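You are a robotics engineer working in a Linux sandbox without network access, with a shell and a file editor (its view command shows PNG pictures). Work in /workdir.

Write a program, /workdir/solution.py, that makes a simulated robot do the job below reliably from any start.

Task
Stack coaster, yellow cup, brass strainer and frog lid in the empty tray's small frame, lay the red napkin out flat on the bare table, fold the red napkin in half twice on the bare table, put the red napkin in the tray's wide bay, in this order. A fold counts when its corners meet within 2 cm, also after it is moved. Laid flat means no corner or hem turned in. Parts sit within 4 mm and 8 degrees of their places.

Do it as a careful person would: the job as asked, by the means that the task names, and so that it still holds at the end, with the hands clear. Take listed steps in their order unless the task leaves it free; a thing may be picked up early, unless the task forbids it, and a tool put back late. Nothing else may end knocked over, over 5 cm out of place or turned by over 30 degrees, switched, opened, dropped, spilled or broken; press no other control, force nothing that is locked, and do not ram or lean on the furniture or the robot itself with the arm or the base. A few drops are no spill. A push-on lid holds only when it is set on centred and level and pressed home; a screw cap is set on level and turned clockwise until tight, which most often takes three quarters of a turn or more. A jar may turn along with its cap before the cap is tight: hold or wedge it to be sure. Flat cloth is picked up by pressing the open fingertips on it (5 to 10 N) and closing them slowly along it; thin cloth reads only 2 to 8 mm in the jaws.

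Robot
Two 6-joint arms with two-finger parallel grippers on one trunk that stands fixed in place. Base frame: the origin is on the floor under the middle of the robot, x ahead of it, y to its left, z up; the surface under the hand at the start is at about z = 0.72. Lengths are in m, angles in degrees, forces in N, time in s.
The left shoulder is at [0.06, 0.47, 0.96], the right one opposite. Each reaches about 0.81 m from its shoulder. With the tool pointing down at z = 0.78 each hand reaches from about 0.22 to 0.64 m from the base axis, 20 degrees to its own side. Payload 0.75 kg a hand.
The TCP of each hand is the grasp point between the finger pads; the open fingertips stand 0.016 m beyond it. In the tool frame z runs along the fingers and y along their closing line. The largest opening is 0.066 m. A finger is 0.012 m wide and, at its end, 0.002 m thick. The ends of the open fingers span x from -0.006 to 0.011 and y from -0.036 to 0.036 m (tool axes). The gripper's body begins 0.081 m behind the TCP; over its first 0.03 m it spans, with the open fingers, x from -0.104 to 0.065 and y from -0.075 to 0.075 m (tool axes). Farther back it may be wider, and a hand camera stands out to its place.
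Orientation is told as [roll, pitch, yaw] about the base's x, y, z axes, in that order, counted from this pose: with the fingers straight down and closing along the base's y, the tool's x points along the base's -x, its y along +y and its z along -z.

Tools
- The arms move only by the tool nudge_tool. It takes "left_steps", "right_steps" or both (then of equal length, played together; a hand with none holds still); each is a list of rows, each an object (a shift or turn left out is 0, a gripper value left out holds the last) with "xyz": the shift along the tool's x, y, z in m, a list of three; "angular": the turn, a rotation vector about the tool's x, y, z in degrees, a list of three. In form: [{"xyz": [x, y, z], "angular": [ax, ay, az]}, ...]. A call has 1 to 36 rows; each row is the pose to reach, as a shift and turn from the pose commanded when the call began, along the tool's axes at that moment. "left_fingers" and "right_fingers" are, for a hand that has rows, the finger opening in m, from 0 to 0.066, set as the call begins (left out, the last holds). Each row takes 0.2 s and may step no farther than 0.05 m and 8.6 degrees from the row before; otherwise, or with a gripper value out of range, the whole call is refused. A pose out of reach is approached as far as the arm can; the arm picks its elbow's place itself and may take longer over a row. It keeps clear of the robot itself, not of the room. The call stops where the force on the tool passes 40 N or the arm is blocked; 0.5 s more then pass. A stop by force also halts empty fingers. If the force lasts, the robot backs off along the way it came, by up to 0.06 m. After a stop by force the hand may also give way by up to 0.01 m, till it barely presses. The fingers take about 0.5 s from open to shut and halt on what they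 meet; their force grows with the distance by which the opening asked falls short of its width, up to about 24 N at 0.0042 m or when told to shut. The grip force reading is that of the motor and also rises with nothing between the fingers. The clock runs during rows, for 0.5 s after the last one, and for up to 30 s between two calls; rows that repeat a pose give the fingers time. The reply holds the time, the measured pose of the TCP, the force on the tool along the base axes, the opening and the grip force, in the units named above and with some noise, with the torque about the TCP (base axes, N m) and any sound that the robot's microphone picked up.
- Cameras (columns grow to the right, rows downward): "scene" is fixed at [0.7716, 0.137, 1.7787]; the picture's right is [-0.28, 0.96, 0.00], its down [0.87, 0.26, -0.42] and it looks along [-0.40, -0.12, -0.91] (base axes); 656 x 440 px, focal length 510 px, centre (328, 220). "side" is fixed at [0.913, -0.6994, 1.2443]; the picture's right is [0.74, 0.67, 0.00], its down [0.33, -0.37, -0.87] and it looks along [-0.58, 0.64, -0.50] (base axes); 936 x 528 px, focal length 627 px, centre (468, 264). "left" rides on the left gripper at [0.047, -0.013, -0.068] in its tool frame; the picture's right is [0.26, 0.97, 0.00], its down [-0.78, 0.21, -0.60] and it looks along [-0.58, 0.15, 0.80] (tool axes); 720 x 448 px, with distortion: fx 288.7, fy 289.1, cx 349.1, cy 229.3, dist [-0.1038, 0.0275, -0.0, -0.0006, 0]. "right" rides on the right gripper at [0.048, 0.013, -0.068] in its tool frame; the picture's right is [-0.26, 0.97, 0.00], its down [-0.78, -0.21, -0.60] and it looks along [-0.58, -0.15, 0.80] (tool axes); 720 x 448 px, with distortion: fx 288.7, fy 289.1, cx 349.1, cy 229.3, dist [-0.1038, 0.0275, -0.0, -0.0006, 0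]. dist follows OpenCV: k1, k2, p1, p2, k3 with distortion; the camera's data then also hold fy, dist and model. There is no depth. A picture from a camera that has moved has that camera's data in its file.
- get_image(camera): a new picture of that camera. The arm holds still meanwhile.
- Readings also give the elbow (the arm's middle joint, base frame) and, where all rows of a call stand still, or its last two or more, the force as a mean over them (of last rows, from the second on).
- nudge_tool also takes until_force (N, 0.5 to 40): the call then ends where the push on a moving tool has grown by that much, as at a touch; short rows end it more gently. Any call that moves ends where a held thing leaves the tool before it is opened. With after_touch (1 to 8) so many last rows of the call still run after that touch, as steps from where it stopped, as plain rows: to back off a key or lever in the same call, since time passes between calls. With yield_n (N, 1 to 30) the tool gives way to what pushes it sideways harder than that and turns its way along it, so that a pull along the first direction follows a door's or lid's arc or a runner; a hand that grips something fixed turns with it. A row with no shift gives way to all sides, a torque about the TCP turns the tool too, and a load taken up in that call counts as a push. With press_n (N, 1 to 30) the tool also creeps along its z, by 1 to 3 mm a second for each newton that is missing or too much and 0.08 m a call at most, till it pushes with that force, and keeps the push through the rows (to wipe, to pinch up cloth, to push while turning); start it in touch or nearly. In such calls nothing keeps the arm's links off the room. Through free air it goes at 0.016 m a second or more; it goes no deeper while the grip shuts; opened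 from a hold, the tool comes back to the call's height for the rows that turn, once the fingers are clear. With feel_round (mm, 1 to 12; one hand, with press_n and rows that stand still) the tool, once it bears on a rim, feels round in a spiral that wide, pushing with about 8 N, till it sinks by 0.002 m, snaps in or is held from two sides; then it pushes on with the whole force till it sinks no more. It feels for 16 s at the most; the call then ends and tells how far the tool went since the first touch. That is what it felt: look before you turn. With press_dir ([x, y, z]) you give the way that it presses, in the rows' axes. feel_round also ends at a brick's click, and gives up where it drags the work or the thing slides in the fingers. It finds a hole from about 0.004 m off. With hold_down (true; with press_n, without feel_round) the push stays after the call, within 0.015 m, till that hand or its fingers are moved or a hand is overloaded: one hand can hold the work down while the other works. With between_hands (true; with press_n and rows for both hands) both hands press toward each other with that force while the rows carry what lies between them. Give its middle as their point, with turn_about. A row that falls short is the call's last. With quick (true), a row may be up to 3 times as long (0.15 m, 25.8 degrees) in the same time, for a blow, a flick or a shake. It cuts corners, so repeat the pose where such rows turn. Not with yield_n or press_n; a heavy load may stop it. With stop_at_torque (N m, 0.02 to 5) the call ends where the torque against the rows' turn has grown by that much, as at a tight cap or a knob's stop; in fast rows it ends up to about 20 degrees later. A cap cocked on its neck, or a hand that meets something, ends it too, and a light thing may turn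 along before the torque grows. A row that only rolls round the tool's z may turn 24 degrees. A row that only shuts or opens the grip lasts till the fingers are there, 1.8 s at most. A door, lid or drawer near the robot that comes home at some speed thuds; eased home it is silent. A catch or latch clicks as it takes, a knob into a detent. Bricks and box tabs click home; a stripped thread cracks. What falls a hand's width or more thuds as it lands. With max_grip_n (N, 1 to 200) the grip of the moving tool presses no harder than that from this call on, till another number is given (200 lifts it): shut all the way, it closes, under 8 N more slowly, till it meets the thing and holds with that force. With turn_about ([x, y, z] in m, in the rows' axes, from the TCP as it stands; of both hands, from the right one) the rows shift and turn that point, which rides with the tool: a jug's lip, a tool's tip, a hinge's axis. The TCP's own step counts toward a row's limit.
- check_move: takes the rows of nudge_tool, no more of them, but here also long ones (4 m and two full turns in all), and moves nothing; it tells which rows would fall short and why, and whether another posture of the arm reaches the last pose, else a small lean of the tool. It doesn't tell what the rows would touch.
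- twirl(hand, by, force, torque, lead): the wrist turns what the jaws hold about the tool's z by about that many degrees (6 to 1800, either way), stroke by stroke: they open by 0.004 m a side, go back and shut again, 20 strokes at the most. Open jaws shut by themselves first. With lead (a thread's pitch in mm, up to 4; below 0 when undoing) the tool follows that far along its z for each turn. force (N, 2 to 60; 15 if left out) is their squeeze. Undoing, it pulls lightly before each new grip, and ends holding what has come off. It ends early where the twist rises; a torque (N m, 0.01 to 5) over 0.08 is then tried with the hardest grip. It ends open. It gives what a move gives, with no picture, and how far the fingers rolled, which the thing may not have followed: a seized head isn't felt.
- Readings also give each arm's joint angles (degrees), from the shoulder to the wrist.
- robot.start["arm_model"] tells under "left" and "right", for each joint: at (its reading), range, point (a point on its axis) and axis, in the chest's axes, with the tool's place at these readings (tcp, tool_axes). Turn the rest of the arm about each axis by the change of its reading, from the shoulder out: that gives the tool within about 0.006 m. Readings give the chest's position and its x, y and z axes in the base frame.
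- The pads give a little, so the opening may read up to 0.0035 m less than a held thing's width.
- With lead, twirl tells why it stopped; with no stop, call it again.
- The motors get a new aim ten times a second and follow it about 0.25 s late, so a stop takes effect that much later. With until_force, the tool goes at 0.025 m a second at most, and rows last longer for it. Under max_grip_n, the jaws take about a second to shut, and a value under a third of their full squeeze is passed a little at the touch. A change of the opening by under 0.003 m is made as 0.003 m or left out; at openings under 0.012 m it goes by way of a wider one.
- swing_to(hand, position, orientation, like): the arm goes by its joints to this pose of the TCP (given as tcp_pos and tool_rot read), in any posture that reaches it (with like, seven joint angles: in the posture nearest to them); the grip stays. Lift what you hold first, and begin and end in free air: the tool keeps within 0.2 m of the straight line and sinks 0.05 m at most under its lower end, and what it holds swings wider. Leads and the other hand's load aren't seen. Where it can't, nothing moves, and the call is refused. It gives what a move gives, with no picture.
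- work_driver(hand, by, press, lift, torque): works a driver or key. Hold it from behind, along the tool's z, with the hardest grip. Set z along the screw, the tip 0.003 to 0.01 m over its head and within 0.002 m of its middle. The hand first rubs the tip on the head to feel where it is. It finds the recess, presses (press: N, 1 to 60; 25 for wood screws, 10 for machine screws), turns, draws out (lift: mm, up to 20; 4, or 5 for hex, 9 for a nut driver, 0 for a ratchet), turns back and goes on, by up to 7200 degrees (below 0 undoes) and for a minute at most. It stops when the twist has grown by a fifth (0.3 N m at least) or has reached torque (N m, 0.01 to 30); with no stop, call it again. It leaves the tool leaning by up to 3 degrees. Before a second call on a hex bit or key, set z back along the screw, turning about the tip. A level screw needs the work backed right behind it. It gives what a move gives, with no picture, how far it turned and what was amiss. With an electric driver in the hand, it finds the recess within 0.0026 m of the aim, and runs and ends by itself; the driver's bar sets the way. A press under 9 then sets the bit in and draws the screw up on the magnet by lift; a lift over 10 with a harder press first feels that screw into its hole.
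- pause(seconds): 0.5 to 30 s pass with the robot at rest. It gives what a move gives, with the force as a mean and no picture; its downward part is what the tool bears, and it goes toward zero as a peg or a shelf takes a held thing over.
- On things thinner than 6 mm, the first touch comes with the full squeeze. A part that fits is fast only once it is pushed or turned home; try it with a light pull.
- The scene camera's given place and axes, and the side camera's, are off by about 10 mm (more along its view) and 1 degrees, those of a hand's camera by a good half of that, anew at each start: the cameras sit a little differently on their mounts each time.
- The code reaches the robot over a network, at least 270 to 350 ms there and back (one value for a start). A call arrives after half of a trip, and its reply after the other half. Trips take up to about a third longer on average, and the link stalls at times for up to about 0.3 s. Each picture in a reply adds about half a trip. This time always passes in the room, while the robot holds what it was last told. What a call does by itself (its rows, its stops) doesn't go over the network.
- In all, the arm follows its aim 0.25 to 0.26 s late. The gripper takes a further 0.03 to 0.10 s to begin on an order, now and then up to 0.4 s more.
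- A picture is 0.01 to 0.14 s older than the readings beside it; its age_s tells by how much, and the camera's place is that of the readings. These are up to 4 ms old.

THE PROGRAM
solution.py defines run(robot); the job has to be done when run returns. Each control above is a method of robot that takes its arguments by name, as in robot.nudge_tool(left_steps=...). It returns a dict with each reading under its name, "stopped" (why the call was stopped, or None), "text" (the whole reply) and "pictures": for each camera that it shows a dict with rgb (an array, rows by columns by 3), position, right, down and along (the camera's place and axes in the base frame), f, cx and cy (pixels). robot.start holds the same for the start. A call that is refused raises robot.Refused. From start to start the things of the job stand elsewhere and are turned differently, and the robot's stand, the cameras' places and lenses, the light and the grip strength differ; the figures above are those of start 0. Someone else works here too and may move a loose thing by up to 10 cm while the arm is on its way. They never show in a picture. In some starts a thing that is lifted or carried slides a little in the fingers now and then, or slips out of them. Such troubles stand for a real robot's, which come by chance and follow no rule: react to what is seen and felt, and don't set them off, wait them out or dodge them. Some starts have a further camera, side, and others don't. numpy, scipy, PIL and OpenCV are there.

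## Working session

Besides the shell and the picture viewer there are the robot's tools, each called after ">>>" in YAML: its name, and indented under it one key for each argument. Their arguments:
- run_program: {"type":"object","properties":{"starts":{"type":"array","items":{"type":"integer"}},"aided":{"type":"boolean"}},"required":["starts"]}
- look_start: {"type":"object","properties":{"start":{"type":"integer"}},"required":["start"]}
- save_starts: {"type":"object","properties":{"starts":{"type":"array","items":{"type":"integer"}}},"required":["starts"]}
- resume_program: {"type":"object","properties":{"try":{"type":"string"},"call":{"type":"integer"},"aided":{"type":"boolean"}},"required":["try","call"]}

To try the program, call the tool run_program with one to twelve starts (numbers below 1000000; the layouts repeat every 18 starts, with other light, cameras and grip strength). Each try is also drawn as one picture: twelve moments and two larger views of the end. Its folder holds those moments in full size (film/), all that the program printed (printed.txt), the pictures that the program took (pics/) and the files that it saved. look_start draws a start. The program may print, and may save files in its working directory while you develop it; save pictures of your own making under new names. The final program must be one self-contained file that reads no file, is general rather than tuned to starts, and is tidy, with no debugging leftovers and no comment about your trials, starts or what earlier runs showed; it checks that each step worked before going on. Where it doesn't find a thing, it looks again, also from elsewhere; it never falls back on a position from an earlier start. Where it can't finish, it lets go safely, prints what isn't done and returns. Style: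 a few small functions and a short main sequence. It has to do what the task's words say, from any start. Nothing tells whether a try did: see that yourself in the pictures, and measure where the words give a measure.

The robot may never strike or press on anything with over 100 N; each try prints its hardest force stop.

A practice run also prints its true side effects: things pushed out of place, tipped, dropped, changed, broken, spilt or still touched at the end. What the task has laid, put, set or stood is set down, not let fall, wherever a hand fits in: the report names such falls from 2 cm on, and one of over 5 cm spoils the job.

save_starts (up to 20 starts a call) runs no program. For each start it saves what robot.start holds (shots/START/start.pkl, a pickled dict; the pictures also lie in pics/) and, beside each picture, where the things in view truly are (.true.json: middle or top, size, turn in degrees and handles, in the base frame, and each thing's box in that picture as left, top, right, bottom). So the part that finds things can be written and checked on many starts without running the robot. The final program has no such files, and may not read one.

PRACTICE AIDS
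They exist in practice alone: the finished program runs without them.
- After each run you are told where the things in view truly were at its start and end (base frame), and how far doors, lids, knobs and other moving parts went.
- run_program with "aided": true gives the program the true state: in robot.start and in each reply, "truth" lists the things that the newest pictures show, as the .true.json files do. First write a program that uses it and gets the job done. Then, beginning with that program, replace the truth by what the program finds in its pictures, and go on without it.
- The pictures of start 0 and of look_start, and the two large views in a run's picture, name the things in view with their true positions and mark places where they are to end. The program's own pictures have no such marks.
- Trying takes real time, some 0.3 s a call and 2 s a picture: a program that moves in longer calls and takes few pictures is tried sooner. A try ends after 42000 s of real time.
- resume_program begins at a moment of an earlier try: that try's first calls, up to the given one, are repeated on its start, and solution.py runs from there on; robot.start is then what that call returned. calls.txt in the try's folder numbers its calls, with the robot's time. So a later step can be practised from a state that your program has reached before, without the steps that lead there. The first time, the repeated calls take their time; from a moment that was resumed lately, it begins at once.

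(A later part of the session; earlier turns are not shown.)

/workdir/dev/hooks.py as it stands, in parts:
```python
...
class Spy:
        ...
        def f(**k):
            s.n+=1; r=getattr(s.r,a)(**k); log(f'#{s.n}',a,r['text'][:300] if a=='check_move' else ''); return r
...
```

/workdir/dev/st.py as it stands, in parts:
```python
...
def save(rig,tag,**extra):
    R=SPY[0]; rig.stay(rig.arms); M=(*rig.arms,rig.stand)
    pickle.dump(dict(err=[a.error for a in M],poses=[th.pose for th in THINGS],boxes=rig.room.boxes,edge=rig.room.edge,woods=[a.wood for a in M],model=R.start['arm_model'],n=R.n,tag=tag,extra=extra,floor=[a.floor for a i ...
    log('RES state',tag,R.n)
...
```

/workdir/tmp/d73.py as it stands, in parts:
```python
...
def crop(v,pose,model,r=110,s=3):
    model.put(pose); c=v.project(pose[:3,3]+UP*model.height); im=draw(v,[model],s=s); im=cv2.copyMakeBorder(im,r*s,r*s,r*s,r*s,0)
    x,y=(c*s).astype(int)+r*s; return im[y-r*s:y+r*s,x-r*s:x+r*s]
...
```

>>> run_program:
  starts: [0,2,3,4,5,6,8,9,10,12,16,17]
  aided: true

```text
start 0: the program ran to its end; ended at 387 s after 204 calls; force stops 0; side effects: cloth dish was pushed out of place; picture: runs/112_start0/film.png
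truly, at the start (base frame, m): wooden coaster middle [0.597, 0.286, 0.728], turned 164.0 degrees; yellow guest cup middle [0.587, 0.156, 0.745], turned 103.0 degrees; brass strainer middle [0.428, 0.124, 0.736], turned 94.0 degrees; frog lid middle [0.366, 0.035, 0.737], turned -45.0 degrees; red napkin middle [0.399, -0.296, 0.738], its own corners [[0.318, -0.228, 0.749], [0.323, -0.365, 0.748], [0.481, -0.365, 0.725], [0.466, -0.215, 0.73]], 31% lying open; bare table top [0.493, 0.04, 0.72], turned -90.0 degrees; tray's wide bay top [0.385, 0.364, 0.726], turned -90.0 degrees; guest tray middle [0.385, 0.32, 0.728], turned -90.0 degrees; bamboo dish middle [0.401, -0.297, 0.731], turned -86.0 degrees; spare wooden slat middle [0.692, 0.385, 0.886], turned -90.0 degrees; white-rimmed tasting cup middle [0.795, 0.153, 0.754], turned -160.0 degrees
truly, at the end (base frame, m): wooden coaster middle [0.385, 0.226, 0.734], turned -90.0 degrees; yellow guest cup middle [0.384, 0.225, 0.765], turned 76.0 degrees; brass strainer middle [0.385, 0.225, 0.784], turned 100.0 degrees; frog lid middle [0.384, 0.224, 0.811], turned -6.0 degrees; red napkin middle [0.438, 0.01, 0.728], its own corners [[0.436, 0.121, 0.724], [0.326, -0.068, 0.722], [0.472, 0.084, 0.743], [0.436, -0.1, 0.721]], 36% lying open; bare table top [0.493, 0.04, 0.72], turned -90.0 degrees; tray's wide bay top [0.385, 0.364, 0.726], turned -90.0 degrees; bamboo dish middle [0.359, 0.088, 0.733], turned -178.0 degrees; guest tray middle [0.385, 0.32, 0.728], turned -90.0 degrees; box lid middle [0.62, -0.53, 0.806], turned -85.0 degrees; gift box middle [0.62, -0.53, 0.768], turned -85.0 degrees

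start 2: the program ran to its end; ended at 585 s after 288 calls; force stops 1, the hardest at 45 N; side effects: none; picture: runs/112_start2/film.png
truly, at the start (base frame, m): wooden coaster middle [0.743, 0.305, 0.728], turned 52.0 degrees; yellow guest cup middle [0.667, 0.168, 0.745], turned 4.0 degrees; brass strainer middle [0.491, 0.064, 0.736], turned -88.0 degrees; frog lid middle [0.484, 0.175, 0.737], turned -159.0 degrees; red napkin middle [0.527, -0.272, 0.738], its own corners [[0.443, -0.208, 0.749], [0.455, -0.345, 0.748], [0.613, -0.337, 0.725], [0.591, -0.188, 0.73]], 31% lying open; bare table top [0.593, 0.09, 0.72], turned -90.0 degrees; tray's wide bay top [0.485, 0.414, 0.726], turned -90.0 degrees; guest tray middle [0.485, 0.37, 0.728], turned -90.0 degrees; spare wooden slat middle [0.791, 0.435, 0.886], turned -90.0 degrees; white tea cup middle [0.802, 0.508, 0.872], turned 145.0 degrees; purple-banded tea cup middle [0.765, 0.585, 0.876], turned 171.0 degrees; bamboo dish middle [0.53, -0.273, 0.731], turned -83.0 degrees
truly, at the end (base frame, m): wooden coaster middle [0.484, 0.274, 0.734], turned -89.0 degrees; yellow guest cup middle [0.486, 0.274, 0.765], turned -19.0 degrees; brass strainer middle [0.486, 0.274, 0.784], turned -69.0 degrees; frog lid middle [0.485, 0.274, 0.811], turned 144.0 degrees; red napkin middle [0.485, 0.007, 0.725], its own corners [[0.421, 0.145, 0.722], [0.337, -0.103, 0.721], [0.609, -0.137, 0.721], [0.6, 0.138, 0.73]], 85% lying open; bare table top [0.593, 0.09, 0.72], turned -90.0 degrees; tray's wide bay top [0.485, 0.413, 0.726], turned -90.0 degrees; guest tray middle [0.485, 0.369, 0.728], turned -90.0 degrees; bamboo dish middle [0.53, -0.273, 0.731], turned -83.0 degrees

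start 3: the program ran to its end; ended at 569 s after 340 calls; force stops 0; side effects: none; picture: runs/112_start3/film.png
truly, at the start (base frame, m): wooden coaster middle [0.629, 0.334, 0.728], turned -34.0 degrees; yellow guest cup middle [0.627, 0.224, 0.745], turned -83.0 degrees; brass strainer middle [0.566, 0.04, 0.736], turned 46.0 degrees; frog lid middle [0.452, 0.105, 0.737], turned -124.0 degrees; red napkin middle [0.468, -0.21, 0.738], its own corners [[0.384, -0.147, 0.749], [0.396, -0.284, 0.748], [0.555, -0.275, 0.725], [0.531, -0.126, 0.73]], 31% lying open; bare table top [0.543, 0.09, 0.72], turned -90.0 degrees; tray's wide bay top [0.435, 0.414, 0.726], turned -90.0 degrees; bamboo dish middle [0.471, -0.211, 0.731], turned -82.0 degrees; guest tray middle [0.435, 0.37, 0.728], turned -90.0 degrees; spare wooden slat middle [0.742, 0.435, 0.886], turned -90.0 degrees
truly, at the end (base frame, m): wooden coaster middle [0.433, 0.277, 0.734], turned 90.0 degrees; yellow guest cup middle [0.434, 0.278, 0.765], turned -116.0 degrees; brass strainer middle [0.434, 0.276, 0.784], turned 18.0 degrees; frog lid middle [0.434, 0.275, 0.811], turned -106.0 degrees; red napkin middle [0.397, 0.023, 0.721], its own corners [[0.557, 0.12, 0.732], [0.301, 0.137, 0.743], [0.288, -0.044, 0.646], [0.471, -0.118, 0.752]], 79% lying open; bare table top [0.543, 0.09, 0.72], turned -90.0 degrees; tray's wide bay top [0.435, 0.414, 0.726], turned -90.0 degrees; bamboo dish middle [0.471, -0.211, 0.731], turned -82.0 degrees; guest tray middle [0.435, 0.37, 0.728], turned -90.0 degrees
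truly, parts that move: tea scale tare button slides from 0 (shut) to 2 (open) mm: -0 at the start, -0 to -0 on the way, -0 at the end

start 4: the program ran to its end; ended at 489 s after 278 calls; force stops 2, the hardest at 54 N; side effects: cloth dish was pushed out of place; picture: runs/112_start4/film.png
truly, at the start (base frame, m): wooden coaster middle [0.579, 0.25, 0.728], turned 118.0 degrees; yellow guest cup middle [0.596, 0.135, 0.745], turned -98.0 degrees; brass strainer middle [0.511, 0.093, 0.736], turned 33.0 degrees; frog lid middle [0.367, -0.012, 0.737], turned 26.0 degrees; red napkin middle [0.424, -0.329, 0.738], its own corners [[0.364, -0.242, 0.749], [0.333, -0.376, 0.748], [0.486, -0.417, 0.725], [0.511, -0.268, 0.73]], 31% lying open; bare table top [0.493, 0.04, 0.72], turned -90.0 degrees; tray's wide bay top [0.385, 0.364, 0.726], turned -90.0 degrees; guest tray middle [0.385, 0.32, 0.728], turned -90.0 degrees; bamboo dish middle [0.427, -0.33, 0.731], turned -101.0 degrees; spare wooden slat middle [0.692, 0.385, 0.886], turned -90.0 degrees; white tea cup middle [0.702, 0.458, 0.872], turned 145.0 degrees
truly, at the end (base frame, m): wooden coaster middle [0.387, 0.22, 0.734], turned 90.0 degrees; yellow guest cup middle [0.387, 0.219, 0.765], turned -65.0 degrees; brass strainer middle [0.386, 0.219, 0.784], turned 58.0 degrees; frog lid middle [0.387, 0.22, 0.811], turned 90.0 degrees; red napkin middle [0.439, -0.048, 0.726], its own corners [[0.445, 0.132, 0.73], [0.348, -0.121, 0.721], [0.415, -0.207, 0.721], [0.468, -0.121, 0.723]], 45% lying open; bare table top [0.493, 0.04, 0.72], turned -90.0 degrees; tray's wide bay top [0.385, 0.359, 0.726], turned -90.0 degrees; bamboo dish middle [0.358, 0.022,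 0.732], turned -174.0 degrees; gift box middle [0.62, -0.53, 0.768], turned -85.0 degrees; box lid middle [0.62, -0.53, 0.806], turned -85.0 degrees; guest tray middle [0.386, 0.315, 0.728], turned -90.0 degrees; tea serving jug middle [0.813, -0.269, 0.764], turned -130.0 degrees; black tasting cup middle [0.824, -0.13, 0.756], turned 125.0 degrees; moss-glazed tasting cup middle [0.799, -0.031, 0.754], turned 150.0 degrees
truly, parts that move: tea scale tare button slides from 0 (shut) to 2 (open) mm: -0 at the start, -0 to -0 on the way, -0 at the end

start 5: the program ran to its end; ended at 408 s after 218 calls; force stops 3, the hardest at 61 N; side effects: cloth dish was pushed out of place; picture: runs/112_start5/film.png
truly, at the start (base frame, m): wooden coaster middle [0.535, 0.364, 0.728], turned 7.0 degrees; yellow guest cup middle [0.655, 0.22, 0.745], turned 102.0 degrees; brass strainer middle [0.438, 0.171, 0.736], turned 28.0 degrees; frog lid middle [0.332, 0.219, 0.737], turned -62.0 degrees; red napkin middle [0.416, -0.261, 0.738], its own corners [[0.35, -0.178, 0.749], [0.328, -0.314, 0.748], [0.483, -0.345, 0.725], [0.498, -0.195, 0.73]], 31% lying open; bare table top [0.493, 0.14, 0.72], turned -90.0 degrees; tray's wide bay top [0.385, 0.464, 0.726], turned -90.0 degrees; guest tray middle [0.385, 0.42, 0.728], turned -90.0 degrees; bamboo dish middle [0.419, -0.262, 0.731], turned -97.0 degrees; spare wooden slat middle [0.691, 0.485, 0.886], turned -90.0 degrees; white tea cup middle [0.702, 0.558, 0.872], turned 145.0 degrees; purple-banded tea cup middle [0.665, 0.635, 0.876], turned 171.0 degrees; white-rimmed tasting cup middle [0.795, 0.253, 0.754], turned -160.0 degrees; two-frog rock figurine middle [0.781, 0.523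, 0.823], turned -90.0 degrees
truly, at the end (base frame, m): wooden coaster middle [0.386, 0.326, 0.734], turned 90.0 degrees; yellow guest cup middle [0.386, 0.326, 0.765], turned 50.0 degrees; brass strainer middle [0.386, 0.326, 0.784], turned 42.0 degrees; frog lid middle [0.386, 0.327, 0.811], turned -43.0 degrees; red napkin middle [0.433, 0.047, 0.727], its own corners [[0.445, 0.154, 0.762], [0.33, -0.032, 0.723], [0.483, 0.124, 0.721], [0.409, -0.053, 0.721]], 35% lying open; bare table top [0.493, 0.14, 0.72], turned -90.0 degrees; tray's wide bay top [0.385, 0.464, 0.726], turned -90.0 degrees; gift box middle [0.62, -0.43, 0.768], turned -85.0 degrees; box lid middle [0.62, -0.43, 0.806], turned -85.0 degrees; bamboo dish middle [0.354, 0.032, 0.737], turned -177.0 degrees; guest tray middle [0.385, 0.42, 0.728], turned -90.0 degrees; receipt pad middle [0.63, -0.62, 0.723], turned -86.0 degrees

start 6: the program ran to its end; ended at 600 s after 306 calls; force stops 0; side effects: none; picture: runs/112_start6/film.png
truly, at the start (base frame, m): wooden coaster middle [0.521, 0.301, 0.728], turned -104.0 degrees; yellow guest cup middle [0.517, 0.064, 0.745], turned 151.0 degrees; brass strainer middle [0.365, 0.107, 0.736], turned -150.0 degrees; frog lid middle [0.296, 0.016, 0.737], turned 139.0 degrees; red napkin middle [0.418, -0.284, 0.738], its own corners [[0.331, -0.224, 0.749], [0.35, -0.361, 0.748], [0.507, -0.345, 0.725], [0.477, -0.197, 0.73]], 31% lying open; bare table top [0.443, 0.04, 0.72], turned -90.0 degrees; tray's wide bay top [0.335, 0.364, 0.726], turned -90.0 degrees; guest tray middle [0.335, 0.32, 0.728], turned -90.0 degrees; spare wooden slat middle [0.641, 0.385, 0.886], turned -90.0 degrees; bamboo dish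 middle [0.421, -0.285, 0.731], turned -80.0 degrees; white-rimmed tasting cup middle [0.745, 0.153, 0.754], turned -160.0 degrees; white tea cup middle [0.652, 0.458, 0.872], turned 145.0 degrees; purple-banded tea cup middle [0.615, 0.535, 0.876], turned 171.0 degrees; pitted tasting cup middle [0.777, 0.058, 0.756], turned 175.0 degrees
truly, at the end (base frame, m): wooden coaster middle [0.337, 0.221, 0.734], turned -90.0 degrees; yellow guest cup middle [0.338, 0.221, 0.765], turned 176.0 degrees; brass strainer middle [0.337, 0.22, 0.784], turned -152.0 degrees; frog lid middle [0.337, 0.22, 0.811], turned 156.0 degrees; red napkin middle [0.386, 0.003, 0.726], its own corners [[0.286, 0.128, 0.728], [0.271, -0.133, 0.729], [0.532, -0.117, 0.721], [0.474, 0.146, 0.742]], 79% lying open; bare table top [0.443, 0.04, 0.72], turned -90.0 degrees; tray's wide bay top [0.336, 0.359, 0.726], turned -90.0 degrees; guest tray middle [0.336, 0.315, 0.728], turned -90.0 degrees; bamboo dish middle [0.421, -0.285, 0.731], turned -80.0 degrees; spare wooden slat middle [0.642, 0.385, 0.886], turned -90.0 degrees
truly, parts that move: tea scale tare button slides from 0 (shut) to 2 (open) mm: -0 at the start, -0 to -0 on the way, -0 at the end

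start 8: the program ran to its end; ended at 611 s after 328 calls; force stops 2, the hardest at 45 N; side effects: none; picture: runs/112_start8/film.png
truly, at the start (base frame, m): wooden coaster middle [0.657, 0.248, 0.728], turned 128.0 degrees; yellow guest cup middle [0.572, 0.064, 0.745], turned -69.0 degrees; brass strainer middle [0.431, 0.086, 0.736], turned 15.0 degrees; frog lid middle [0.372, -0.037, 0.737], turned 28.0 degrees; red napkin middle [0.461, -0.353, 0.738], its own corners [[0.388, -0.277, 0.749], [0.378, -0.414, 0.748], [0.536, -0.43, 0.725], [0.537, -0.28, 0.73]], 31% lying open; bare table top [0.493, 0.04, 0.72], turned -90.0 degrees; tray's wide bay top [0.385, 0.364, 0.726], turned -90.0 degrees; guest tray middle [0.385, 0.32, 0.728], turned -90.0 degrees; bamboo dish middle [0.464, -0.354, 0.731], turned -92.0 degrees; spare wooden slat middle [0.692, 0.385, 0.886], turned -90.0 degrees; white tea cup middle [0.702, 0.458, 0.872], turned 145.0 degrees
truly, at the end (base frame, m): wooden coaster middle [0.384, 0.23, 0.734], turned 90.0 degrees; yellow guest cup middle [0.385, 0.229, 0.765], turned -122.0 degrees; brass strainer middle [0.386, 0.229, 0.784], turned 24.0 degrees; frog lid middle [0.386, 0.229, 0.811], turned 47.0 degrees; red napkin middle [0.4, -0.021, 0.723], its own corners [[0.269, 0.125, 0.728], [0.256, -0.138, 0.724], [0.518, -0.173, 0.721], [0.542, 0.103, 0.728]], 94% lying open; bare table top [0.493, 0.04, 0.72], turned -90.0 degrees; tray's wide bay top [0.386, 0.367, 0.726], turned -90.0 degrees; guest tray middle [0.386, 0.323, 0.728], turned -90.0 degrees; bamboo dish middle [0.464, -0.354, 0.731], turned -92.0 degrees
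truly, parts that move: tea scale tare button slides from 0 (shut) to 2 (open) mm: -0 at the start, -0 to -0 on the way, -0 at the end

start 9: the program ran to its end; ended at 635 s after 322 calls; force stops 0; side effects: none; picture: runs/112_start9/film.png
truly, at the start (base frame, m): wooden coaster middle [0.688, 0.188, 0.728], turned -2.0 degrees; yellow guest cup middle [0.61, -0.067, 0.745], turned -25.0 degrees; brass strainer middle [0.486, -0.085, 0.736], turned -78.0 degrees; frog lid middle [0.357, -0.051, 0.737], turned 148.0 degrees; red napkin middle [0.455, -0.385, 0.738], its own corners [[0.391, -0.301, 0.749], [0.366, -0.436, 0.748], [0.521, -0.471, 0.725], [0.539, -0.322, 0.73]], 32% lying open; bare table top [0.493, -0.06, 0.72], turned -90.0 degrees; tray's wide bay top [0.385, 0.264, 0.726], turned -90.0 degrees; guest tray middle [0.385, 0.22, 0.728], turned -90.0 degrees; spare wooden slat middle [0.691, 0.285, 0.886], turned -90.0 degrees; bamboo dish middle [0.458, -0.387, 0.731], turned -98.0 degrees; white tea cup middle [0.702, 0.358, 0.872], turned 145.0 degrees; white-rimmed tasting cup middle [0.795, 0.053, 0.754], turned -160.0 degrees; purple-banded tea cup middle [0.665, 0.435, 0.876], turned 171.0 degrees
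truly, at the end (base frame, m): wooden coaster middle [0.383, 0.126, 0.734], turned 90.0 degrees; yellow guest cup middle [0.383, 0.127, 0.765], turned 11.0 degrees; brass strainer middle [0.384, 0.127, 0.784], turned -103.0 degrees; frog lid middle [0.385, 0.127, 0.811], turned 143.0 degrees; red napkin middle [0.459, -0.037, 0.725], its own corners [[0.318, -0.094, 0.733], [0.582, -0.105, 0.722], [0.592, -0.113, 0.721], [0.318, -0.088, 0.721]], 50% lying open; bare table top [0.493, -0.06, 0.72], turned -90.0 degrees; tray's wide bay top [0.385, 0.264, 0.726], turned -90.0 degrees; guest tray middle [0.385, 0.22, 0.728], turned -90.0 degrees; bamboo dish middle [0.458, -0.387, 0.731], turned -98.0 degrees; spare wooden slat middle [0.692, 0.285, 0.886], turned -90.0 degrees; white-rimmed tasting cup middle [0.795, 0.053, 0.754], turned -160.0 degrees; moss-glazed tasting cup middle [0.799, -0.131, 0.754], turned 150.0 degrees; wooden tea tray middle [0.815, -0.085, 0.73], turned -91.0 degrees; white tea cup middle [0.702, 0.358, 0.872], turned 145.0 degrees; pitted tasting cup middle [0.827, -0.043, 0.756], turned 175.0 degrees; black tasting cup middle [0.824, -0.23, 0.756], turned 125.0 degrees
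truly, parts that move: tea scale tare button slides from 0 (shut) to 2 (open) mm: -0 at the start, -0 to -0 on the way, -0 at the end

start 10: the program ran to its end; ended at 641 s after 329 calls; force stops 0; side effects: none; picture: runs/112_start10/film.png
truly, at the start (base frame, m): wooden coaster middle [0.609, 0.159, 0.728], turned -112.0 degrees; yellow guest cup middle [0.548, 0.054, 0.745], turned -56.0 degrees; brass strainer middle [0.45, -0.07, 0.736], turned -137.0 degrees; frog lid middle [0.358, -0.062, 0.737], turned 112.0 degrees; red napkin middle [0.438, -0.402, 0.738], its own corners [[0.39, -0.308, 0.749], [0.342, -0.437, 0.748], [0.489, -0.497, 0.725], [0.532, -0.353, 0.73]], 31% lying open; bare table top [0.493, -0.06, 0.72], turned -90.0 degrees; tray's wide bay top [0.385, 0.264, 0.726], turned -90.0 degrees; guest tray middle [0.385, 0.22, 0.728], turned -90.0 degrees; bamboo dish middle [0.441, -0.404, 0.731], turned -108.0 degrees; spare wooden slat middle [0.691, 0.285, 0.886], turned -90.0 degrees
truly, at the end (base frame, m): wooden coaster middle [0.384, 0.125, 0.734], turned -90.0 degrees; yellow guest cup middle [0.383, 0.125, 0.765], turned -32.0 degrees; brass strainer middle [0.381, 0.125, 0.784], turned -92.0 degrees; frog lid middle [0.382, 0.125, 0.811], turned 128.0 degrees; red napkin middle [0.376, -0.105, 0.726], its own corners [[0.253, 0.02, 0.73], [0.275, -0.227, 0.732], [0.525, -0.22, 0.721], [0.445, 0.036, 0.721]], 75% lying open; bare table top [0.493, -0.06, 0.72], turned -90.0 degrees; tray's wide bay top [0.385, 0.264, 0.726], turned -90.0 degrees; guest tray middle [0.385, 0.22, 0.728], turned -90.0 degrees; bamboo dish middle [0.441, -0.404, 0.731], turned -108.0 degrees

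start 12: the program ran to its end; ended at 556 s after 282 calls; force stops 1, the hardest at 40 N; side effects: cloth dish was pushed out of place; picture: runs/112_start12/film.png
truly, at the start (base frame, m): wooden coaster middle [0.642, 0.348, 0.728], turned 148.0 degrees; yellow guest cup middle [0.649, 0.216, 0.745], turned 34.0 degrees; brass strainer middle [0.412, 0.226, 0.736], turned 47.0 degrees; frog lid middle [0.557, 0.168, 0.737], turned 86.0 degrees; red napkin middle [0.606, -0.19, 0.738], its own corners [[0.508, -0.15, 0.749], [0.556, -0.28, 0.748], [0.706, -0.231, 0.725], [0.646, -0.093, 0.73]], 32% lying open; bare table top [0.593, 0.14, 0.72], turned -90.0 degrees; tray's wide bay top [0.485, 0.464, 0.726], turned -90.0 degrees; guest tray middle [0.485, 0.42, 0.728], turned -90.0 degrees; bamboo dish middle [0.609, -0.19, 0.731], turned -68.0 degrees
truly, at the end (base frame, m): wooden coaster middle [0.485, 0.325, 0.734], turned -90.0 degrees; yellow guest cup middle [0.484, 0.324, 0.765], turned 68.0 degrees; brass strainer middle [0.485, 0.325, 0.784], turned 63.0 degrees; frog lid middle [0.485, 0.325, 0.811], turned 103.0 degrees; red napkin middle [0.637, -0.035, 0.735], its own corners [[0.696, -0.162, 0.729], [0.712, 0.032, 0.725], [0.605, 0.101, 0.725], [0.57, -0.035, 0.731]], 37% lying open; bare table top [0.593, 0.14, 0.72], turned -90.0 degrees; tray's wide bay top [0.485, 0.464, 0.726], turned -90.0 degrees; bamboo dish middle [0.639, 0.032, 0.731], turned 95.0 degrees; tea serving jug middle [0.913, -0.169, 0.764], turned -130.0 degrees; black tasting cup middle [0.924, -0.03, 0.756], turned 125.0 degrees; moss-glazed tasting cup middle [0.899, 0.069, 0.754], turned 150.0 degrees; box lid middle [0.72, -0.43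, 0.806], turned -85.0 degrees; gift box middle [0.72, -0.43, 0.768], turned -85.0 degrees; wooden tea tray middle [0.915, 0.115, 0.73], turned -91.0 degrees; slop bowl middle [0.93, -0.35, 0.755], turned -90.0 degrees; pitted tasting cup middle [0.927, 0.157, 0.756], turned 175.0 degrees
truly, parts that move: tea scale tare button slides from 0 (shut) to 2 (open) mm: -0 at the start, -0 to -0 on the way, -0 at the end

start 16: the program ran to its end; ended at 277 s after 119 calls; force stops 0; side effects: none; picture: runs/112_start16/film.png
truly, at the start (base frame, m): wooden coaster middle [0.504, 0.226, 0.728], turned 80.0 degrees; yellow guest cup middle [0.518, -0.031, 0.745], turned -127.0 degrees; brass strainer middle [0.461, 0.059, 0.736], turned -8.0 degrees; frog lid middle [0.292, 0.017, 0.737], turned 68.0 degrees; red napkin middle [0.444, -0.344, 0.738], its own corners [[0.369, -0.27, 0.749], [0.364, -0.408, 0.748], [0.522, -0.419, 0.725], [0.518, -0.268, 0.73]], 31% lying open; bare table top [0.443, -0.01, 0.72], turned -90.0 degrees; tray's wide bay top [0.335, 0.314, 0.726], turned -90.0 degrees; guest tray middle [0.335, 0.27, 0.728], turned -90.0 degrees; bamboo dish middle [0.447, -0.345, 0.731], turned -90.0 degrees; spare wooden slat middle [0.641, 0.335, 0.886], turned -90.0 degrees
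truly, at the end (base frame, m): wooden coaster middle [0.334, 0.168, 0.744], turned -92.0 degrees; yellow guest cup middle [0.518, -0.031, 0.745], turned -127.0 degrees; brass strainer middle [0.461, 0.059, 0.736], turned -8.0 degrees; frog lid middle [0.292, 0.017, 0.737], turned 68.0 degrees; red napkin middle [0.444, -0.344, 0.738], its own corners [[0.369, -0.27, 0.749], [0.364, -0.408, 0.748], [0.522, -0.419, 0.725], [0.518, -0.268, 0.73]], 31% lying open; bare table top [0.443, -0.01, 0.72], turned -90.0 degrees; tray's wide bay top [0.263, 0.312, 0.726], turned -100.0 degrees; guest tray middle [0.256, 0.269, 0.728], turned -100.0 degrees; bamboo dish middle [0.447, -0.345, 0.731], turned -90.0 degrees

start 17: the program ran to its end; ended at 414 s after 214 calls; force stops 0; side effects: none; picture: runs/112_start17/film.png
truly, at the start (base frame, m): wooden coaster middle [0.534, 0.303, 0.728], turned 107.0 degrees; yellow guest cup middle [0.534, 0.176, 0.745], turned 163.0 degrees; brass strainer middle [0.458, 0.067, 0.736], turned 55.0 degrees; frog lid middle [0.287, 0.162, 0.737], turned -83.0 degrees; red napkin middle [0.323, -0.311, 0.738], its own corners [[0.264, -0.223, 0.749], [0.231, -0.357, 0.748], [0.383, -0.4, 0.725], [0.41, -0.252, 0.73]], 31% lying open; bare table top [0.443, 0.09, 0.72], turned -90.0 degrees; tray's wide bay top [0.335, 0.414, 0.726], turned -90.0 degrees; spare wooden slat middle [0.642, 0.435, 0.886], turned -90.0 degrees; guest tray middle [0.335, 0.37, 0.728], turned -90.0 degrees; white tea cup middle [0.652, 0.508, 0.872], turned 145.0 degrees; bamboo dish middle [0.325, -0.312, 0.731], turned -102.0 degrees; purple-banded tea cup middle [0.615, 0.585, 0.876], turned 171.0 degrees; white-rimmed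 tasting cup middle [0.745, 0.203, 0.754], turned -160.0 degrees; two-frog rock figurine middle [0.731, 0.473, 0.823], turned -90.0 degrees; wide white-rimmed tea cup middle [0.71, 0.532, 0.838], turned -176.0 degrees; moss-green koi tea cup middle [0.792, 0.486, 0.852], turned 135.0 degrees
truly, at the end (base frame, m): wooden coaster middle [0.336, 0.276, 0.734], turned 90.0 degrees; yellow guest cup middle [0.335, 0.275, 0.765], turned 160.0 degrees; brass strainer middle [0.334, 0.274, 0.784], turned 67.0 degrees; frog lid middle [0.334, 0.276, 0.811], turned -44.0 degrees; red napkin middle [0.402, 0.105, 0.73], its own corners [[0.521, 0.139, 0.721], [0.274, 0.132, 0.72], [0.334, 0.119, 0.721], [0.534, 0.08, 0.723]], 40% lying open; bare table top [0.443, 0.09, 0.72], turned -90.0 degrees; tray's wide bay top [0.335, 0.414, 0.726], turned -90.0 degrees; bamboo dish middle [0.333, -0.289, 0.731], turned -95.0 degrees; box lid middle [0.57, -0.48, 0.806], turned -85.0 degrees; gift box middle [0.57, -0.48, 0.768], turned -85.0 degrees; guest tray middle [0.335, 0.37, 0.728], turned -90.0 degrees
truly, parts that move: tea scale tare button slides from 0 (shut) to 2 (open) mm: -0 at the start, -0 to -0 on the way, -0 at the end
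```

```bash
cd /workdir; for s in 0 2 3 6 8; do echo == $s; grep -E "^RES" runs/112_start$s/dev.txt | grep -v "RES P\|  close" | cut -c1-190 | tail -n +2| head -22; done
```

```text
== 0
RES state stacked 128
RES  overview area 0.0202 tips [(1, [-9, 65], 5), (1, [-6, -11], 35), (1, [32, -28], 87), (1, [32, -28], 87), (2, [-32, -10], 97), (2, [-9, 10], 171), (2, [-9, 10], 171), (3, [-11, -13], -11
RES draw [[447, 84, 727], [308, -101, 721], [417, -206, 749], [418, -127, 721]] (0.49, 0.749)
RES  overview area 0.0338 tips [(1, [3, -1], 25), (2, [-11, -7], 67), (3, [102, 2], 179), (3, [102, 2], 179), (0, [-7, 5], -161)] (0.49, 0.749)
RES draw [[448, 84, 727], [308, -101, 721], [420, -210, 744], [418, -127, 721]] (0.49, 0.749)
RES  overview area 0.0339 tips [(1, [3, -1], 25), (3, [102, 5], -175), (3, [102, 5], -175), (3, [102, 5], -175), (3, [102, 5], -175), (0, [-8, 5], -161)] (0.49, 0.749)
RES draw [[448, 84, 726], [307, -101, 721], [420, -210, 744], [418, -128, 721]] (0.5, 0.749)
RES  overview area 0.0341 tips [(1, [4, -1], 25), (3, [100, -1], 177), (3, [100, -1], 177), (0, [-10, 7], -150)] (0.5, 0.749)
RES draw [[449, 85, 725], [307, -102, 721], [419, -212, 741], [418, -129, 721]] (0.5, 0.749)
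RES  overview area 0.0343 tips [(1, [3, 0], 23), (3, [100, 0], 180), (0, [-9, 6], -163)] (0.5, 0.749)
RES draw [[432, 124, 724], [322, -65, 722], [468, 87, 743], [432, -97, 721]] (0.36, 0.76)
RES  overview area 0.016 tips [(1, [2, 0], 28), (1, [34, -7], 109), (3, [3, 0], 57), (2, [-30, 2], -61), (1, [29, 63], -58)] (0.36, 0.76)
RES draw [[432, 124, 724], [322, -65, 722], [468, 87, 743], [432, -97, 721]] (0.36, 0.76)
RES lay_out Trouble the napkin does not lie flat
RES Trouble the napkin does not lie flat
== 2
RES state stacked 150
RES  overview area 0.0195 tips [(1, [-4, 64], 22), (1, [5, -9], 43), (1, [47, -27], 101), (2, [-23, -5], 111), (3, [-8, -14], -128), (0, [17, -7], -61)] (0.31, 0.766)
RES draw [[550, 53, 729], [376, -142, 721], [583, -302, 725], [545, -204, 738]] (0.62, 0.767)
RES  overview area 0.044 tips [(1, [4, 0], 0), (2, [-3, 3], 111), (2, [36, 46], 157), (0, [1, -8], -105)] (0.62, 0.767)
RES  sweep True [('l', 0.0027, 'hd-90 t50>-90', [9, 1, -2], [[3, 4, -18]])]
RES  overview area 0.0385 tips [(1, [1, 2], 30), (2, [-2, -9], 128), (2, [10, 80], -153)] (0.66, 0.765)
RES  sweep True [('r', 0.0017, 'hd5 t20>5', [0, 8, -4], [[17, -8, -6]])]
RES spread (array([238., 258., 277., 235.]), array([359., 352.])) (0.89, 0.752)
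RES  overview area 0.0668 tips [(1, [1, 5], 51), (2, [-7, 1], 130), (3, [-6, -4], -115), (0, [-6, -7], -32)] (0.92, 0.739)
RES  sweep True [('l', 0.0023, 'hd-32 t10>-32', [6, 2, -2], [[11, 2, -23]])]
RES  overview area 0.0508 tips [(1, [1, 4], 48), (2, [-7, 1], 130), (3, [-3, -4], -118)] (0.82, 0.77)
RES  sweep True [('r', 0.0023, 'hd18 t20>18', [4, 1, -4], [[19, -1, -8]])]
RES spread (array([244., 269., 278., 236.]), array([367., 358.])) (0.88, 0.749)
RES  overview area 0.0648 tips [(1, [-3, 9], 37), (2, [-5, 2], 132), (3, [-2, -6], -122), (0, [-4, -7], -39)] (0.9, 0.741)
RES  sweep True [('l', 0.0021, 'hd-39 t10>-39', [8, 9, -2], [[12, 2, -23]])]
RES  overview area 0.0498 tips [(1, [-2, 9], 33), (2, [-5, 1], 135), (2, [-5, 1], 135), (3, [-1, -6], -122)] (0.83, 0.777)
RES  sweep True [('r', 0.0023, 'hd33 t15>33', [0, 3, -3], [[19, -1, -7]])]
RES spread (array([242., 265., 277., 249.]), array([373., 356.])) (0.89, 0.749)
RES  overview area 0.0667 tips [(1, [-2, 6], 48), (2, [-5, 2], 128), (3, [-4, -5], -122), (0, [-3, -9], -36)] (0.92, 0.736)
RES  sweep True [('l', 0.0023, 'hd-36 t10>-36', [3, -1, -1], [[27, 1, -17]])]
RES  overview area 0.0497 tips [(1, [1, 5], 38), (2, [-5, 2], 128), (3, [-3, -6], -131)] (0.83, 0.77)
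RES  sweep True [('r', 0.0025, 'hd28 t25>28', [6, -2, -3], [[25, -12, -18]])]
== 3
RES state stacked 244
RES  overview area 0.0204 tips [(1, [-5, 68], 11), (1, [2, -9], 40), (1, [2, -9], 40), (1, [52, -19], 117), (1, [63, -7], 36), (2, [-5, 11], 161), (3, [-4, -11], -117), (0, [14, -3], -58)] (
RES draw [[489, 96, 732], [321, -88, 721], [515, -249, 725], [533, -119, 741]] (0.57, 0.764)
RES  overview area 0.0408 tips [(2, [1, 2], 117), (3, [24, -29], -172), (0, [0, -7], -99), (0, [0, -7], -99), (1, [4, -3], 0), (1, [4, -2], 0)] (0.57, 0.764)
RES  sweep True [('l', 0.002, 'hd-10 t35>-10', [-2, -5, -3], [[22, -6, -15]])]
RES  overview area 0.0533 tips [(2, [15, -14], 35), (0, [-3, -4], -153)] (0.81, 0.764)
RES  overview area 0.0599 tips [(2, [12, -11], 30), (3, [-27, -39], 103), (3, [-27, -39], 103), (0, [-2, -4], -156), (1, [3, -4], -56)] (0.83, 0.764)
RES  sweep True [('l', 0.0017, 'hd-56 t10>-56', [0, -4, -4], [[17, 1, -24]])]
RES  overview area 0.0526 tips [(2, [14, -31], 39), (0, [-2, -3], -155)] (0.82, 0.77)
RES  overview area 0.0606 tips [(2, [11, -27], 34), (2, [11, -27], 34), (0, [-3, -4], -153), (0, [-3, -4], -153), (1, [1, -3], -49), (1, [1, -3], -49)] (0.85, 0.757)
RES  sweep True [('l', 0.0017, 'hd-49 t10>-49', [7, 4, -4], [[19, 0, -16]])]
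RES  overview area 0.0511 tips [(2, [13, -42], 28), (0, [-3, -3], -152)] (0.81, 0.771)
RES  overview area 0.0605 tips [(0, [-2, -3], -158), (0, [-2, -3], -158), (1, [3, -4], -57)] (0.84, 0.754)
RES  sweep True [('l', 0.0014, 'hd-57 t10>-57', [0, -5, -4], [[21, -1, -13]])]
RES  overview area 0.0517 tips [(2, [12, -41], 28), (0, [-2, -4], -156), (0, [-2, -4], -156)] (0.81, 0.776)
RES  overview area 0.0595 tips [(2, [8, -39], 28), (2, [8, -39], 28), (0, [-2, -3], -153), (1, [6, -6], -61)] (0.83, 0.754)
RES  sweep True [('l', 0.0017, 'hd-61 t10>-61', [2, -2, -4], [[14, -1, -26]])]
RES  overview area 0.0494 tips [(2, [8, -39], 30), (2, [8, -39], 30), (0, [-2, -4], -148)] (0.77, 0.775)
RES lay_out Trouble the napkin does not lie flat
RES Trouble the napkin does not lie flat
== 6
RES state stacked 151
RES  overview area 0.0206 tips [(1, [-3, -8], 35), (2, [-8, 6], 168), (3, [-5, -13], -128), (0, [9, -2], -43), (0, [5, -68], 18)] (0.31, 0.766)
RES draw [[390, 108, 739], [232, -96, 721], [438, -257, 725], [434, -105, 721]] (0.71, 0.748)
RES  overview area 0.0508 tips [(1, [3, -3], 8), (2, [-1, 1], 97), (3, [83, -55], 176), (0, [-5, -2], -81)] (0.71, 0.748)
RES  sweep True [('l', 0.0026, 'hd-81 t10>-81', [5, -4, 0], [[4, 3, -19]])]
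RES  overview area 0.0413 tips [(2, [-1, 1], 109), (3, [88, -34], -176), (1, [2, -4], 0), (1, [2, 0], 0), (1, [2, 0], 0), (1, [2, -4], 3)] (0.6, 0.767)
RES  sweep True [('r', 0.0016, 'hd0 t5>-180', [2, 2, 0], [[8, 2, 1]])]
RES spread (array([243., 262., 248., 176.]), array([353., 297.])) (0.77, 0.752)
RES  overview area 0.0599 tips [(1, [5, 4], 50), (2, [0, 2], 140), (3, [-27, 2], -81), (3, [-27, 2], -81), (3, [-27, 2], -81), (3, [-27, 2], -81), (0, [-10, -2], -20)] (0.82, 0.752)
RES  sweep True [('l', 0.0021, 'hd-20 t10>-20', [2, -6, 0], [[-1, 0, -22]])]
RES  overview area 0.0477 tips [(1, [3, 4], 38), (2, [-3, 1], 133), (2, [-1, 2], 137), (2, [-1, 2], 137), (3, [-2, -4], -120), (3, [-28, 2], -91), (3, [-34, 2], -89)] (0.71, 0.772)
RES  sweep True [('r', 0.0016, 'hd38 t10>38', [-1, 5, 0], [[8, 1, 0]])]
RES spread (array([228., 260., 250., 162.]), array([337., 293.])) (0.74, 0.752)
RES  overview area 0.0577 tips [(1, [-1, 6], 40), (1, [1, 4], 45), (1, [-1, 6], 45), (2, [-1, 2], 140), (3, [-8, 10], -95), (0, [-10, -2], -34), (0, [-10, -2], -34)] (0.79, 0.753)
RES  sweep True [('l', 0.0029, 'hd-34 t0>0', [5, -9, 1], [[26, 13, -27]])]
RES  overview area 0.0486 tips [(1, [5, 3], 38), (2, [-2, 2], 137), (2, [-2, 2], 137), (3, [-10, 6], -97)] (0.71, 0.781)
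RES  sweep True [('r', 0.0016, 'hd38 t10>38', [-4, 8, 0], [[8, 1, -1]])]
RES spread (array([263., 261., 216., 157.]), array([361., 239.])) (0.68, 0.762)
RES  overview area 0.053 tips [(1, [4, 4], 56), (2, [-2, 2], 147), (3, [91, 4], -118), (0, [-3, -1], -55), (0, [-3, -1], -55)] (0.73, 0.756)
RES  sweep True [('l', 0.0018, 'hd-55 t0>0', [7, -1, 0], [[21, 1, -17]])]
RES  overview area 0.0475 tips [(1, [4, 3], 54), (2, [-2, 2], 147), (3, [94, 1], -118)] (0.69, 0.786)
RES  sweep True [('r', 0.0021, 'hd54 t10>54', [3, 5, -1], [[17, 2, -3]])]
== 8
RES state stacked 189
RES  overview area 0.0203 tips [(1, [15, -8], 33), (2, [0, 12], 146), (2, [12, 42], 168), (3, [-3, -10], -133), (0, [19, 0], -52), (1, [18, 62], 24), (1, [18, 62], 24), (1, [18, 62], 24), (1
RES draw [[450, 129, 739], [335, -112, 721], [457, -230, 721], [454, -125, 720]] (0.55, 0.75)
RES  overview area 0.0398 tips [(1, [6, 1], 25), (2, [1, 3], 90), (3, [97, 20], -171), (0, [5, 1], -99)] (0.55, 0.75)
RES  sweep True [('l', 0.0024, 'hd-99 t10>-99', [2, -2, -1], [[18, 3, -23]])]
RES  overview area 0.0321 tips [(1, [8, 1], 50), (2, [2, 3], 111), (3, [79, 54], -155), (3, [79, 54], -155)] (0.47, 0.767)
RES  sweep True [('r', 0.0017, 'hd50 t10>50', [2, 2, -2], [[14, 4, -3]])]
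RES spread (array([262., 263., 261., 195.]), array([378., 310.])) (0.8, 0.753)
RES  overview area 0.0619 tips [(1, [8, 5], 35), (2, [-3, 1], 130), (2, [0, 5], 140), (3, [1, -3], -81), (0, [8, -3], -44)] (0.85, 0.753)
RES  sweep True [('l', 0.0021, 'hd-44 t10>-44', [1, 1, -2], [[19, 4, -24]])]
RES  overview area 0.0512 tips [(1, [6, 7], 38), (1, [6, 7], 38), (2, [-2, 2], 130), (3, [2, -2], -83), (0, [-16, -71], -45)] (0.74, 0.772)
RES  sweep True [('r', 0.002, 'hd38 t10>38', [2, -2, -3], [[10, 3, -6]])]
RES spread (array([261., 252., 278., 254.]), array([378., 361.])) (0.86, 0.745)
RES  overview area 0.0668 tips [(1, [11, 5], 35), (1, [11, 5], 35), (2, [0, 3], 130), (3, [-4, 0], -123), (0, [6, -1], -59)] (0.91, 0.738)
RES  sweep True [('l', 0.0022, 'hd-59 t10>-59', [13, 2, -1], [[22, 1, -25]])]
RES  overview area 0.0544 tips [(1, [8, 6], 33), (2, [1, 4], 137), (3, [-2, 0], -125), (3, [-2, 0], -125), (0, [-4, -67], -39)] (0.81, 0.772)
RES  sweep False [('r', 0.0372, 'hd33 t10>33', [6, -4, -3], [[20, 0, -7]])]
RES  overview area 0.0619 tips [(1, [11, 5], 29), (2, [1, 4], 137), (3, [-1, -1], -123), (0, [2, -4], -13)] (0.85, 0.758)
RES  sweep True [('l', 0.002, 'hd-13 t10>-13', [0, -4, -2], [[22, 3, -14]])]
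RES  overview area 0.0543 tips [(1, [10, 5], 29), (2, [1, 4], 137), (2, [1, 4], 137), (3, [-1, -1], -126)] (0.82, 0.776)
RES  sweep False [('r', 0.0342, 'hd29 t10>29', [6, -3, -3], [[13, -8, -7]])]
RES  overview area 0.0636 tips [(1, [11, 5], 53), (2, [1, 3], 137), (3, [-2, 0], -120), (0, [11, -10], -62)] (0.87, 0.75)
```

```bash
cd /workdir && for s in 0 4 5 12 2 3; do echo == $s; n=$(grep -n "RES state stacked" runs/112_start$s/dev.txt | cut -d: -f1); tail -n +$n runs/112_start$s/dev.txt | grep -E "^#.*press_n" | head -2 | cut -c1-260; done; python3 - <<'E'
import glob,re
from PIL import Image,ImageDraw
W=Image.new('RGB',(1600,1000))
for i,s in enumerate([0,4,5,12,2,3,6,8,9,10,17]):
    t=open(f'runs/112_start{s}/dev.txt').read()
    t=t[t.index('RES state stacked'):]
    n=re.search(r"#(\d+) pic \{'camera': 'right'",t).group(1)
    fs=sorted(glob.glob(f'runs/112_start{s}/pics/*_right.png'),key=lambda f:int(f.split('/')[-1].split('_')[0]))
    k=len(re.findall(r"pic \{'camera': 'right'",t))
    im=Image.open(fs[-k]).crop((120,40,640,440)).resize((400,333)); ImageDraw.Draw(im).text((2,2),str(s),fill=(0,255,0)); W.paste(im,(400*(i%4),333*(i//4)))
W.save('tmp/v.png')
E
```

```text
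== 0
#135 t=243.7 rt=237 4 {'press_n': 7, 'press_dir': [-0.0010876082601438786, -0.005997392129568854, 0.9999814240254251]} r:[0.3521, -0.2492, 0.7424][-2.1, -0.8, 134.4] F[-5.0, -4.8, 15.0] w0.0392  ['left_mean force: [1.8, -3.96, -0.53]', 'right_mean force: [-2.6
#136 t=249.7 rt=262 2 {'press_n': 7, 'press_dir': [-0.0027678447070674256, 0.0026714016629391887, 0.9999926012970461], 'right_fingers': 0.0} r:[0.3538, -0.2479, 0.742][-2.4, -0.8, 134.2] F[-1.5, -0.6, 10.5] w0.0024  ['left_mean force: [1.73, -2.95, -0.45]', 'r
== 4
#209 t=347.8 rt=336 4 {'press_n': 7, 'press_dir': [-0.002969745546617356, -0.007215193059178151, 0.9999695603369665]} r:[0.3912, -0.2702, 0.7423][-1.0, 0.3, 120.8] F[-3.6, -2.7, 12.2] w0.0396  ['left_mean force: [1.49, -3.9, 0.1]', 'right_mean force: [-2.75, -
#210 t=353.8 rt=362 2 {'press_n': 7, 'press_dir': [-0.0033109398098161, -0.001990086585370891, 0.9999925385886427], 'right_fingers': 0.0} r:[0.3921, -0.2699, 0.7414][-1.2, 0.1, 120.7] F[-1.5, -2.1, 10.1] w0.0027  ['left_mean force: [1.11, -2.62, 0.32]', 'right
== 5
#148 t=265.4 rt=258 4 {'press_n': 7, 'press_dir': [0.003128122011086968, -0.003447873997045104, 0.999989163450077]} r:[0.3819, -0.2007, 0.7423][-1.8, 1.1, 129.0] F[-4.0, -4.4, 12.4] w0.0394  ['left_mean force: [0.91, -1.59, -1.95]', 'right_mean force: [-3.38, 
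#149 t=271.4 rt=281 2 {'press_n': 7, 'press_dir': [0.0028435658392326683, 0.007041778619668009, 0.9999711633278181], 'right_fingers': 0.0} r:[0.3829, -0.1995, 0.7414][-2.0, 0.9, 128.8] F[-3.5, -2.8, 9.2] w0.0035  ['left_mean force: [0.94, -1.55, -1.3]', 'right
== 12
#194 t=358.4 rt=329 4 {'press_n': 7, 'press_dir': [-0.013014369246414552, 0.004570833711785296, 0.9999048623105589]} r:[0.5519, -0.1622, 0.7441][-3.2, -0.7, 153.3] F[-4.4, -3.6, 6.0] w0.0398  ['left_mean force: [1.0, -1.7, -1.56]', 'right_mean force: [-9.17, -
#195 t=364.4 rt=363 2 {'press_n': 7, 'press_dir': [-0.018295077227604213, 0.013238497349089183, 0.9997449836519177], 'right_fingers': 0.0} r:[0.5545, -0.1576, 0.7433][-3.8, 0.0, 153.3] F[1.7, 1.2, 10.3] w0.0023  ['left_mean force: [1.39, -1.63, -0.73]', 'right
== 2
#157 t=294.7 rt=291 4 {'press_n': 7, 'press_dir': [1.2893445800628397e-05, 0.0023044437659248927, 0.9999973446828192]} r:[0.4836, -0.2324, 0.742][0.9, 0.7, 142.2] F[-5.6, -5.2, 11.4] w0.0395  ['left_mean force: [1.44, -3.48, -0.39]', 'right_mean force: [-6.66,
#158 t=300.8 rt=326 2 {'press_n': 7, 'press_dir': [-0.0037728806936560893, 0.014434449330725409, 0.9998886998280315], 'right_fingers': 0.0} r:[0.4857, -0.2291, 0.7421][0.4, 0.6, 142.1] F[-1.8, -0.9, 9.3] w0.0023  ['left_mean force: [1.21, -2.71, -0.6]', 'right
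== 3
#251 t=395.1 rt=409 4 {'press_n': 7, 'press_dir': [-0.002771299115765188, -0.00011919616976681703, 0.9999961528393417]} r:[0.4218, -0.1704, 0.7416][1.3, 0.8, 141.5] F[-6.3, -5.6, 11.5] w0.0397  ['left_mean force: [0.71, -2.37, -2.04]', 'right_mean force: [-6.7
#252 t=401.1 rt=443 2 {'press_n': 7, 'press_dir': [-0.005033934649844782, 0.011978044552151913, 0.9999155894127506], 'right_fingers': 0.0} r:[0.4244, -0.1673, 0.7417][0.5, 1.0, 141.6] F[-3.5, -3.2, 8.9] w0.0023  ['left_mean force: [0.93, -2.26, -1.75]', 'right
```

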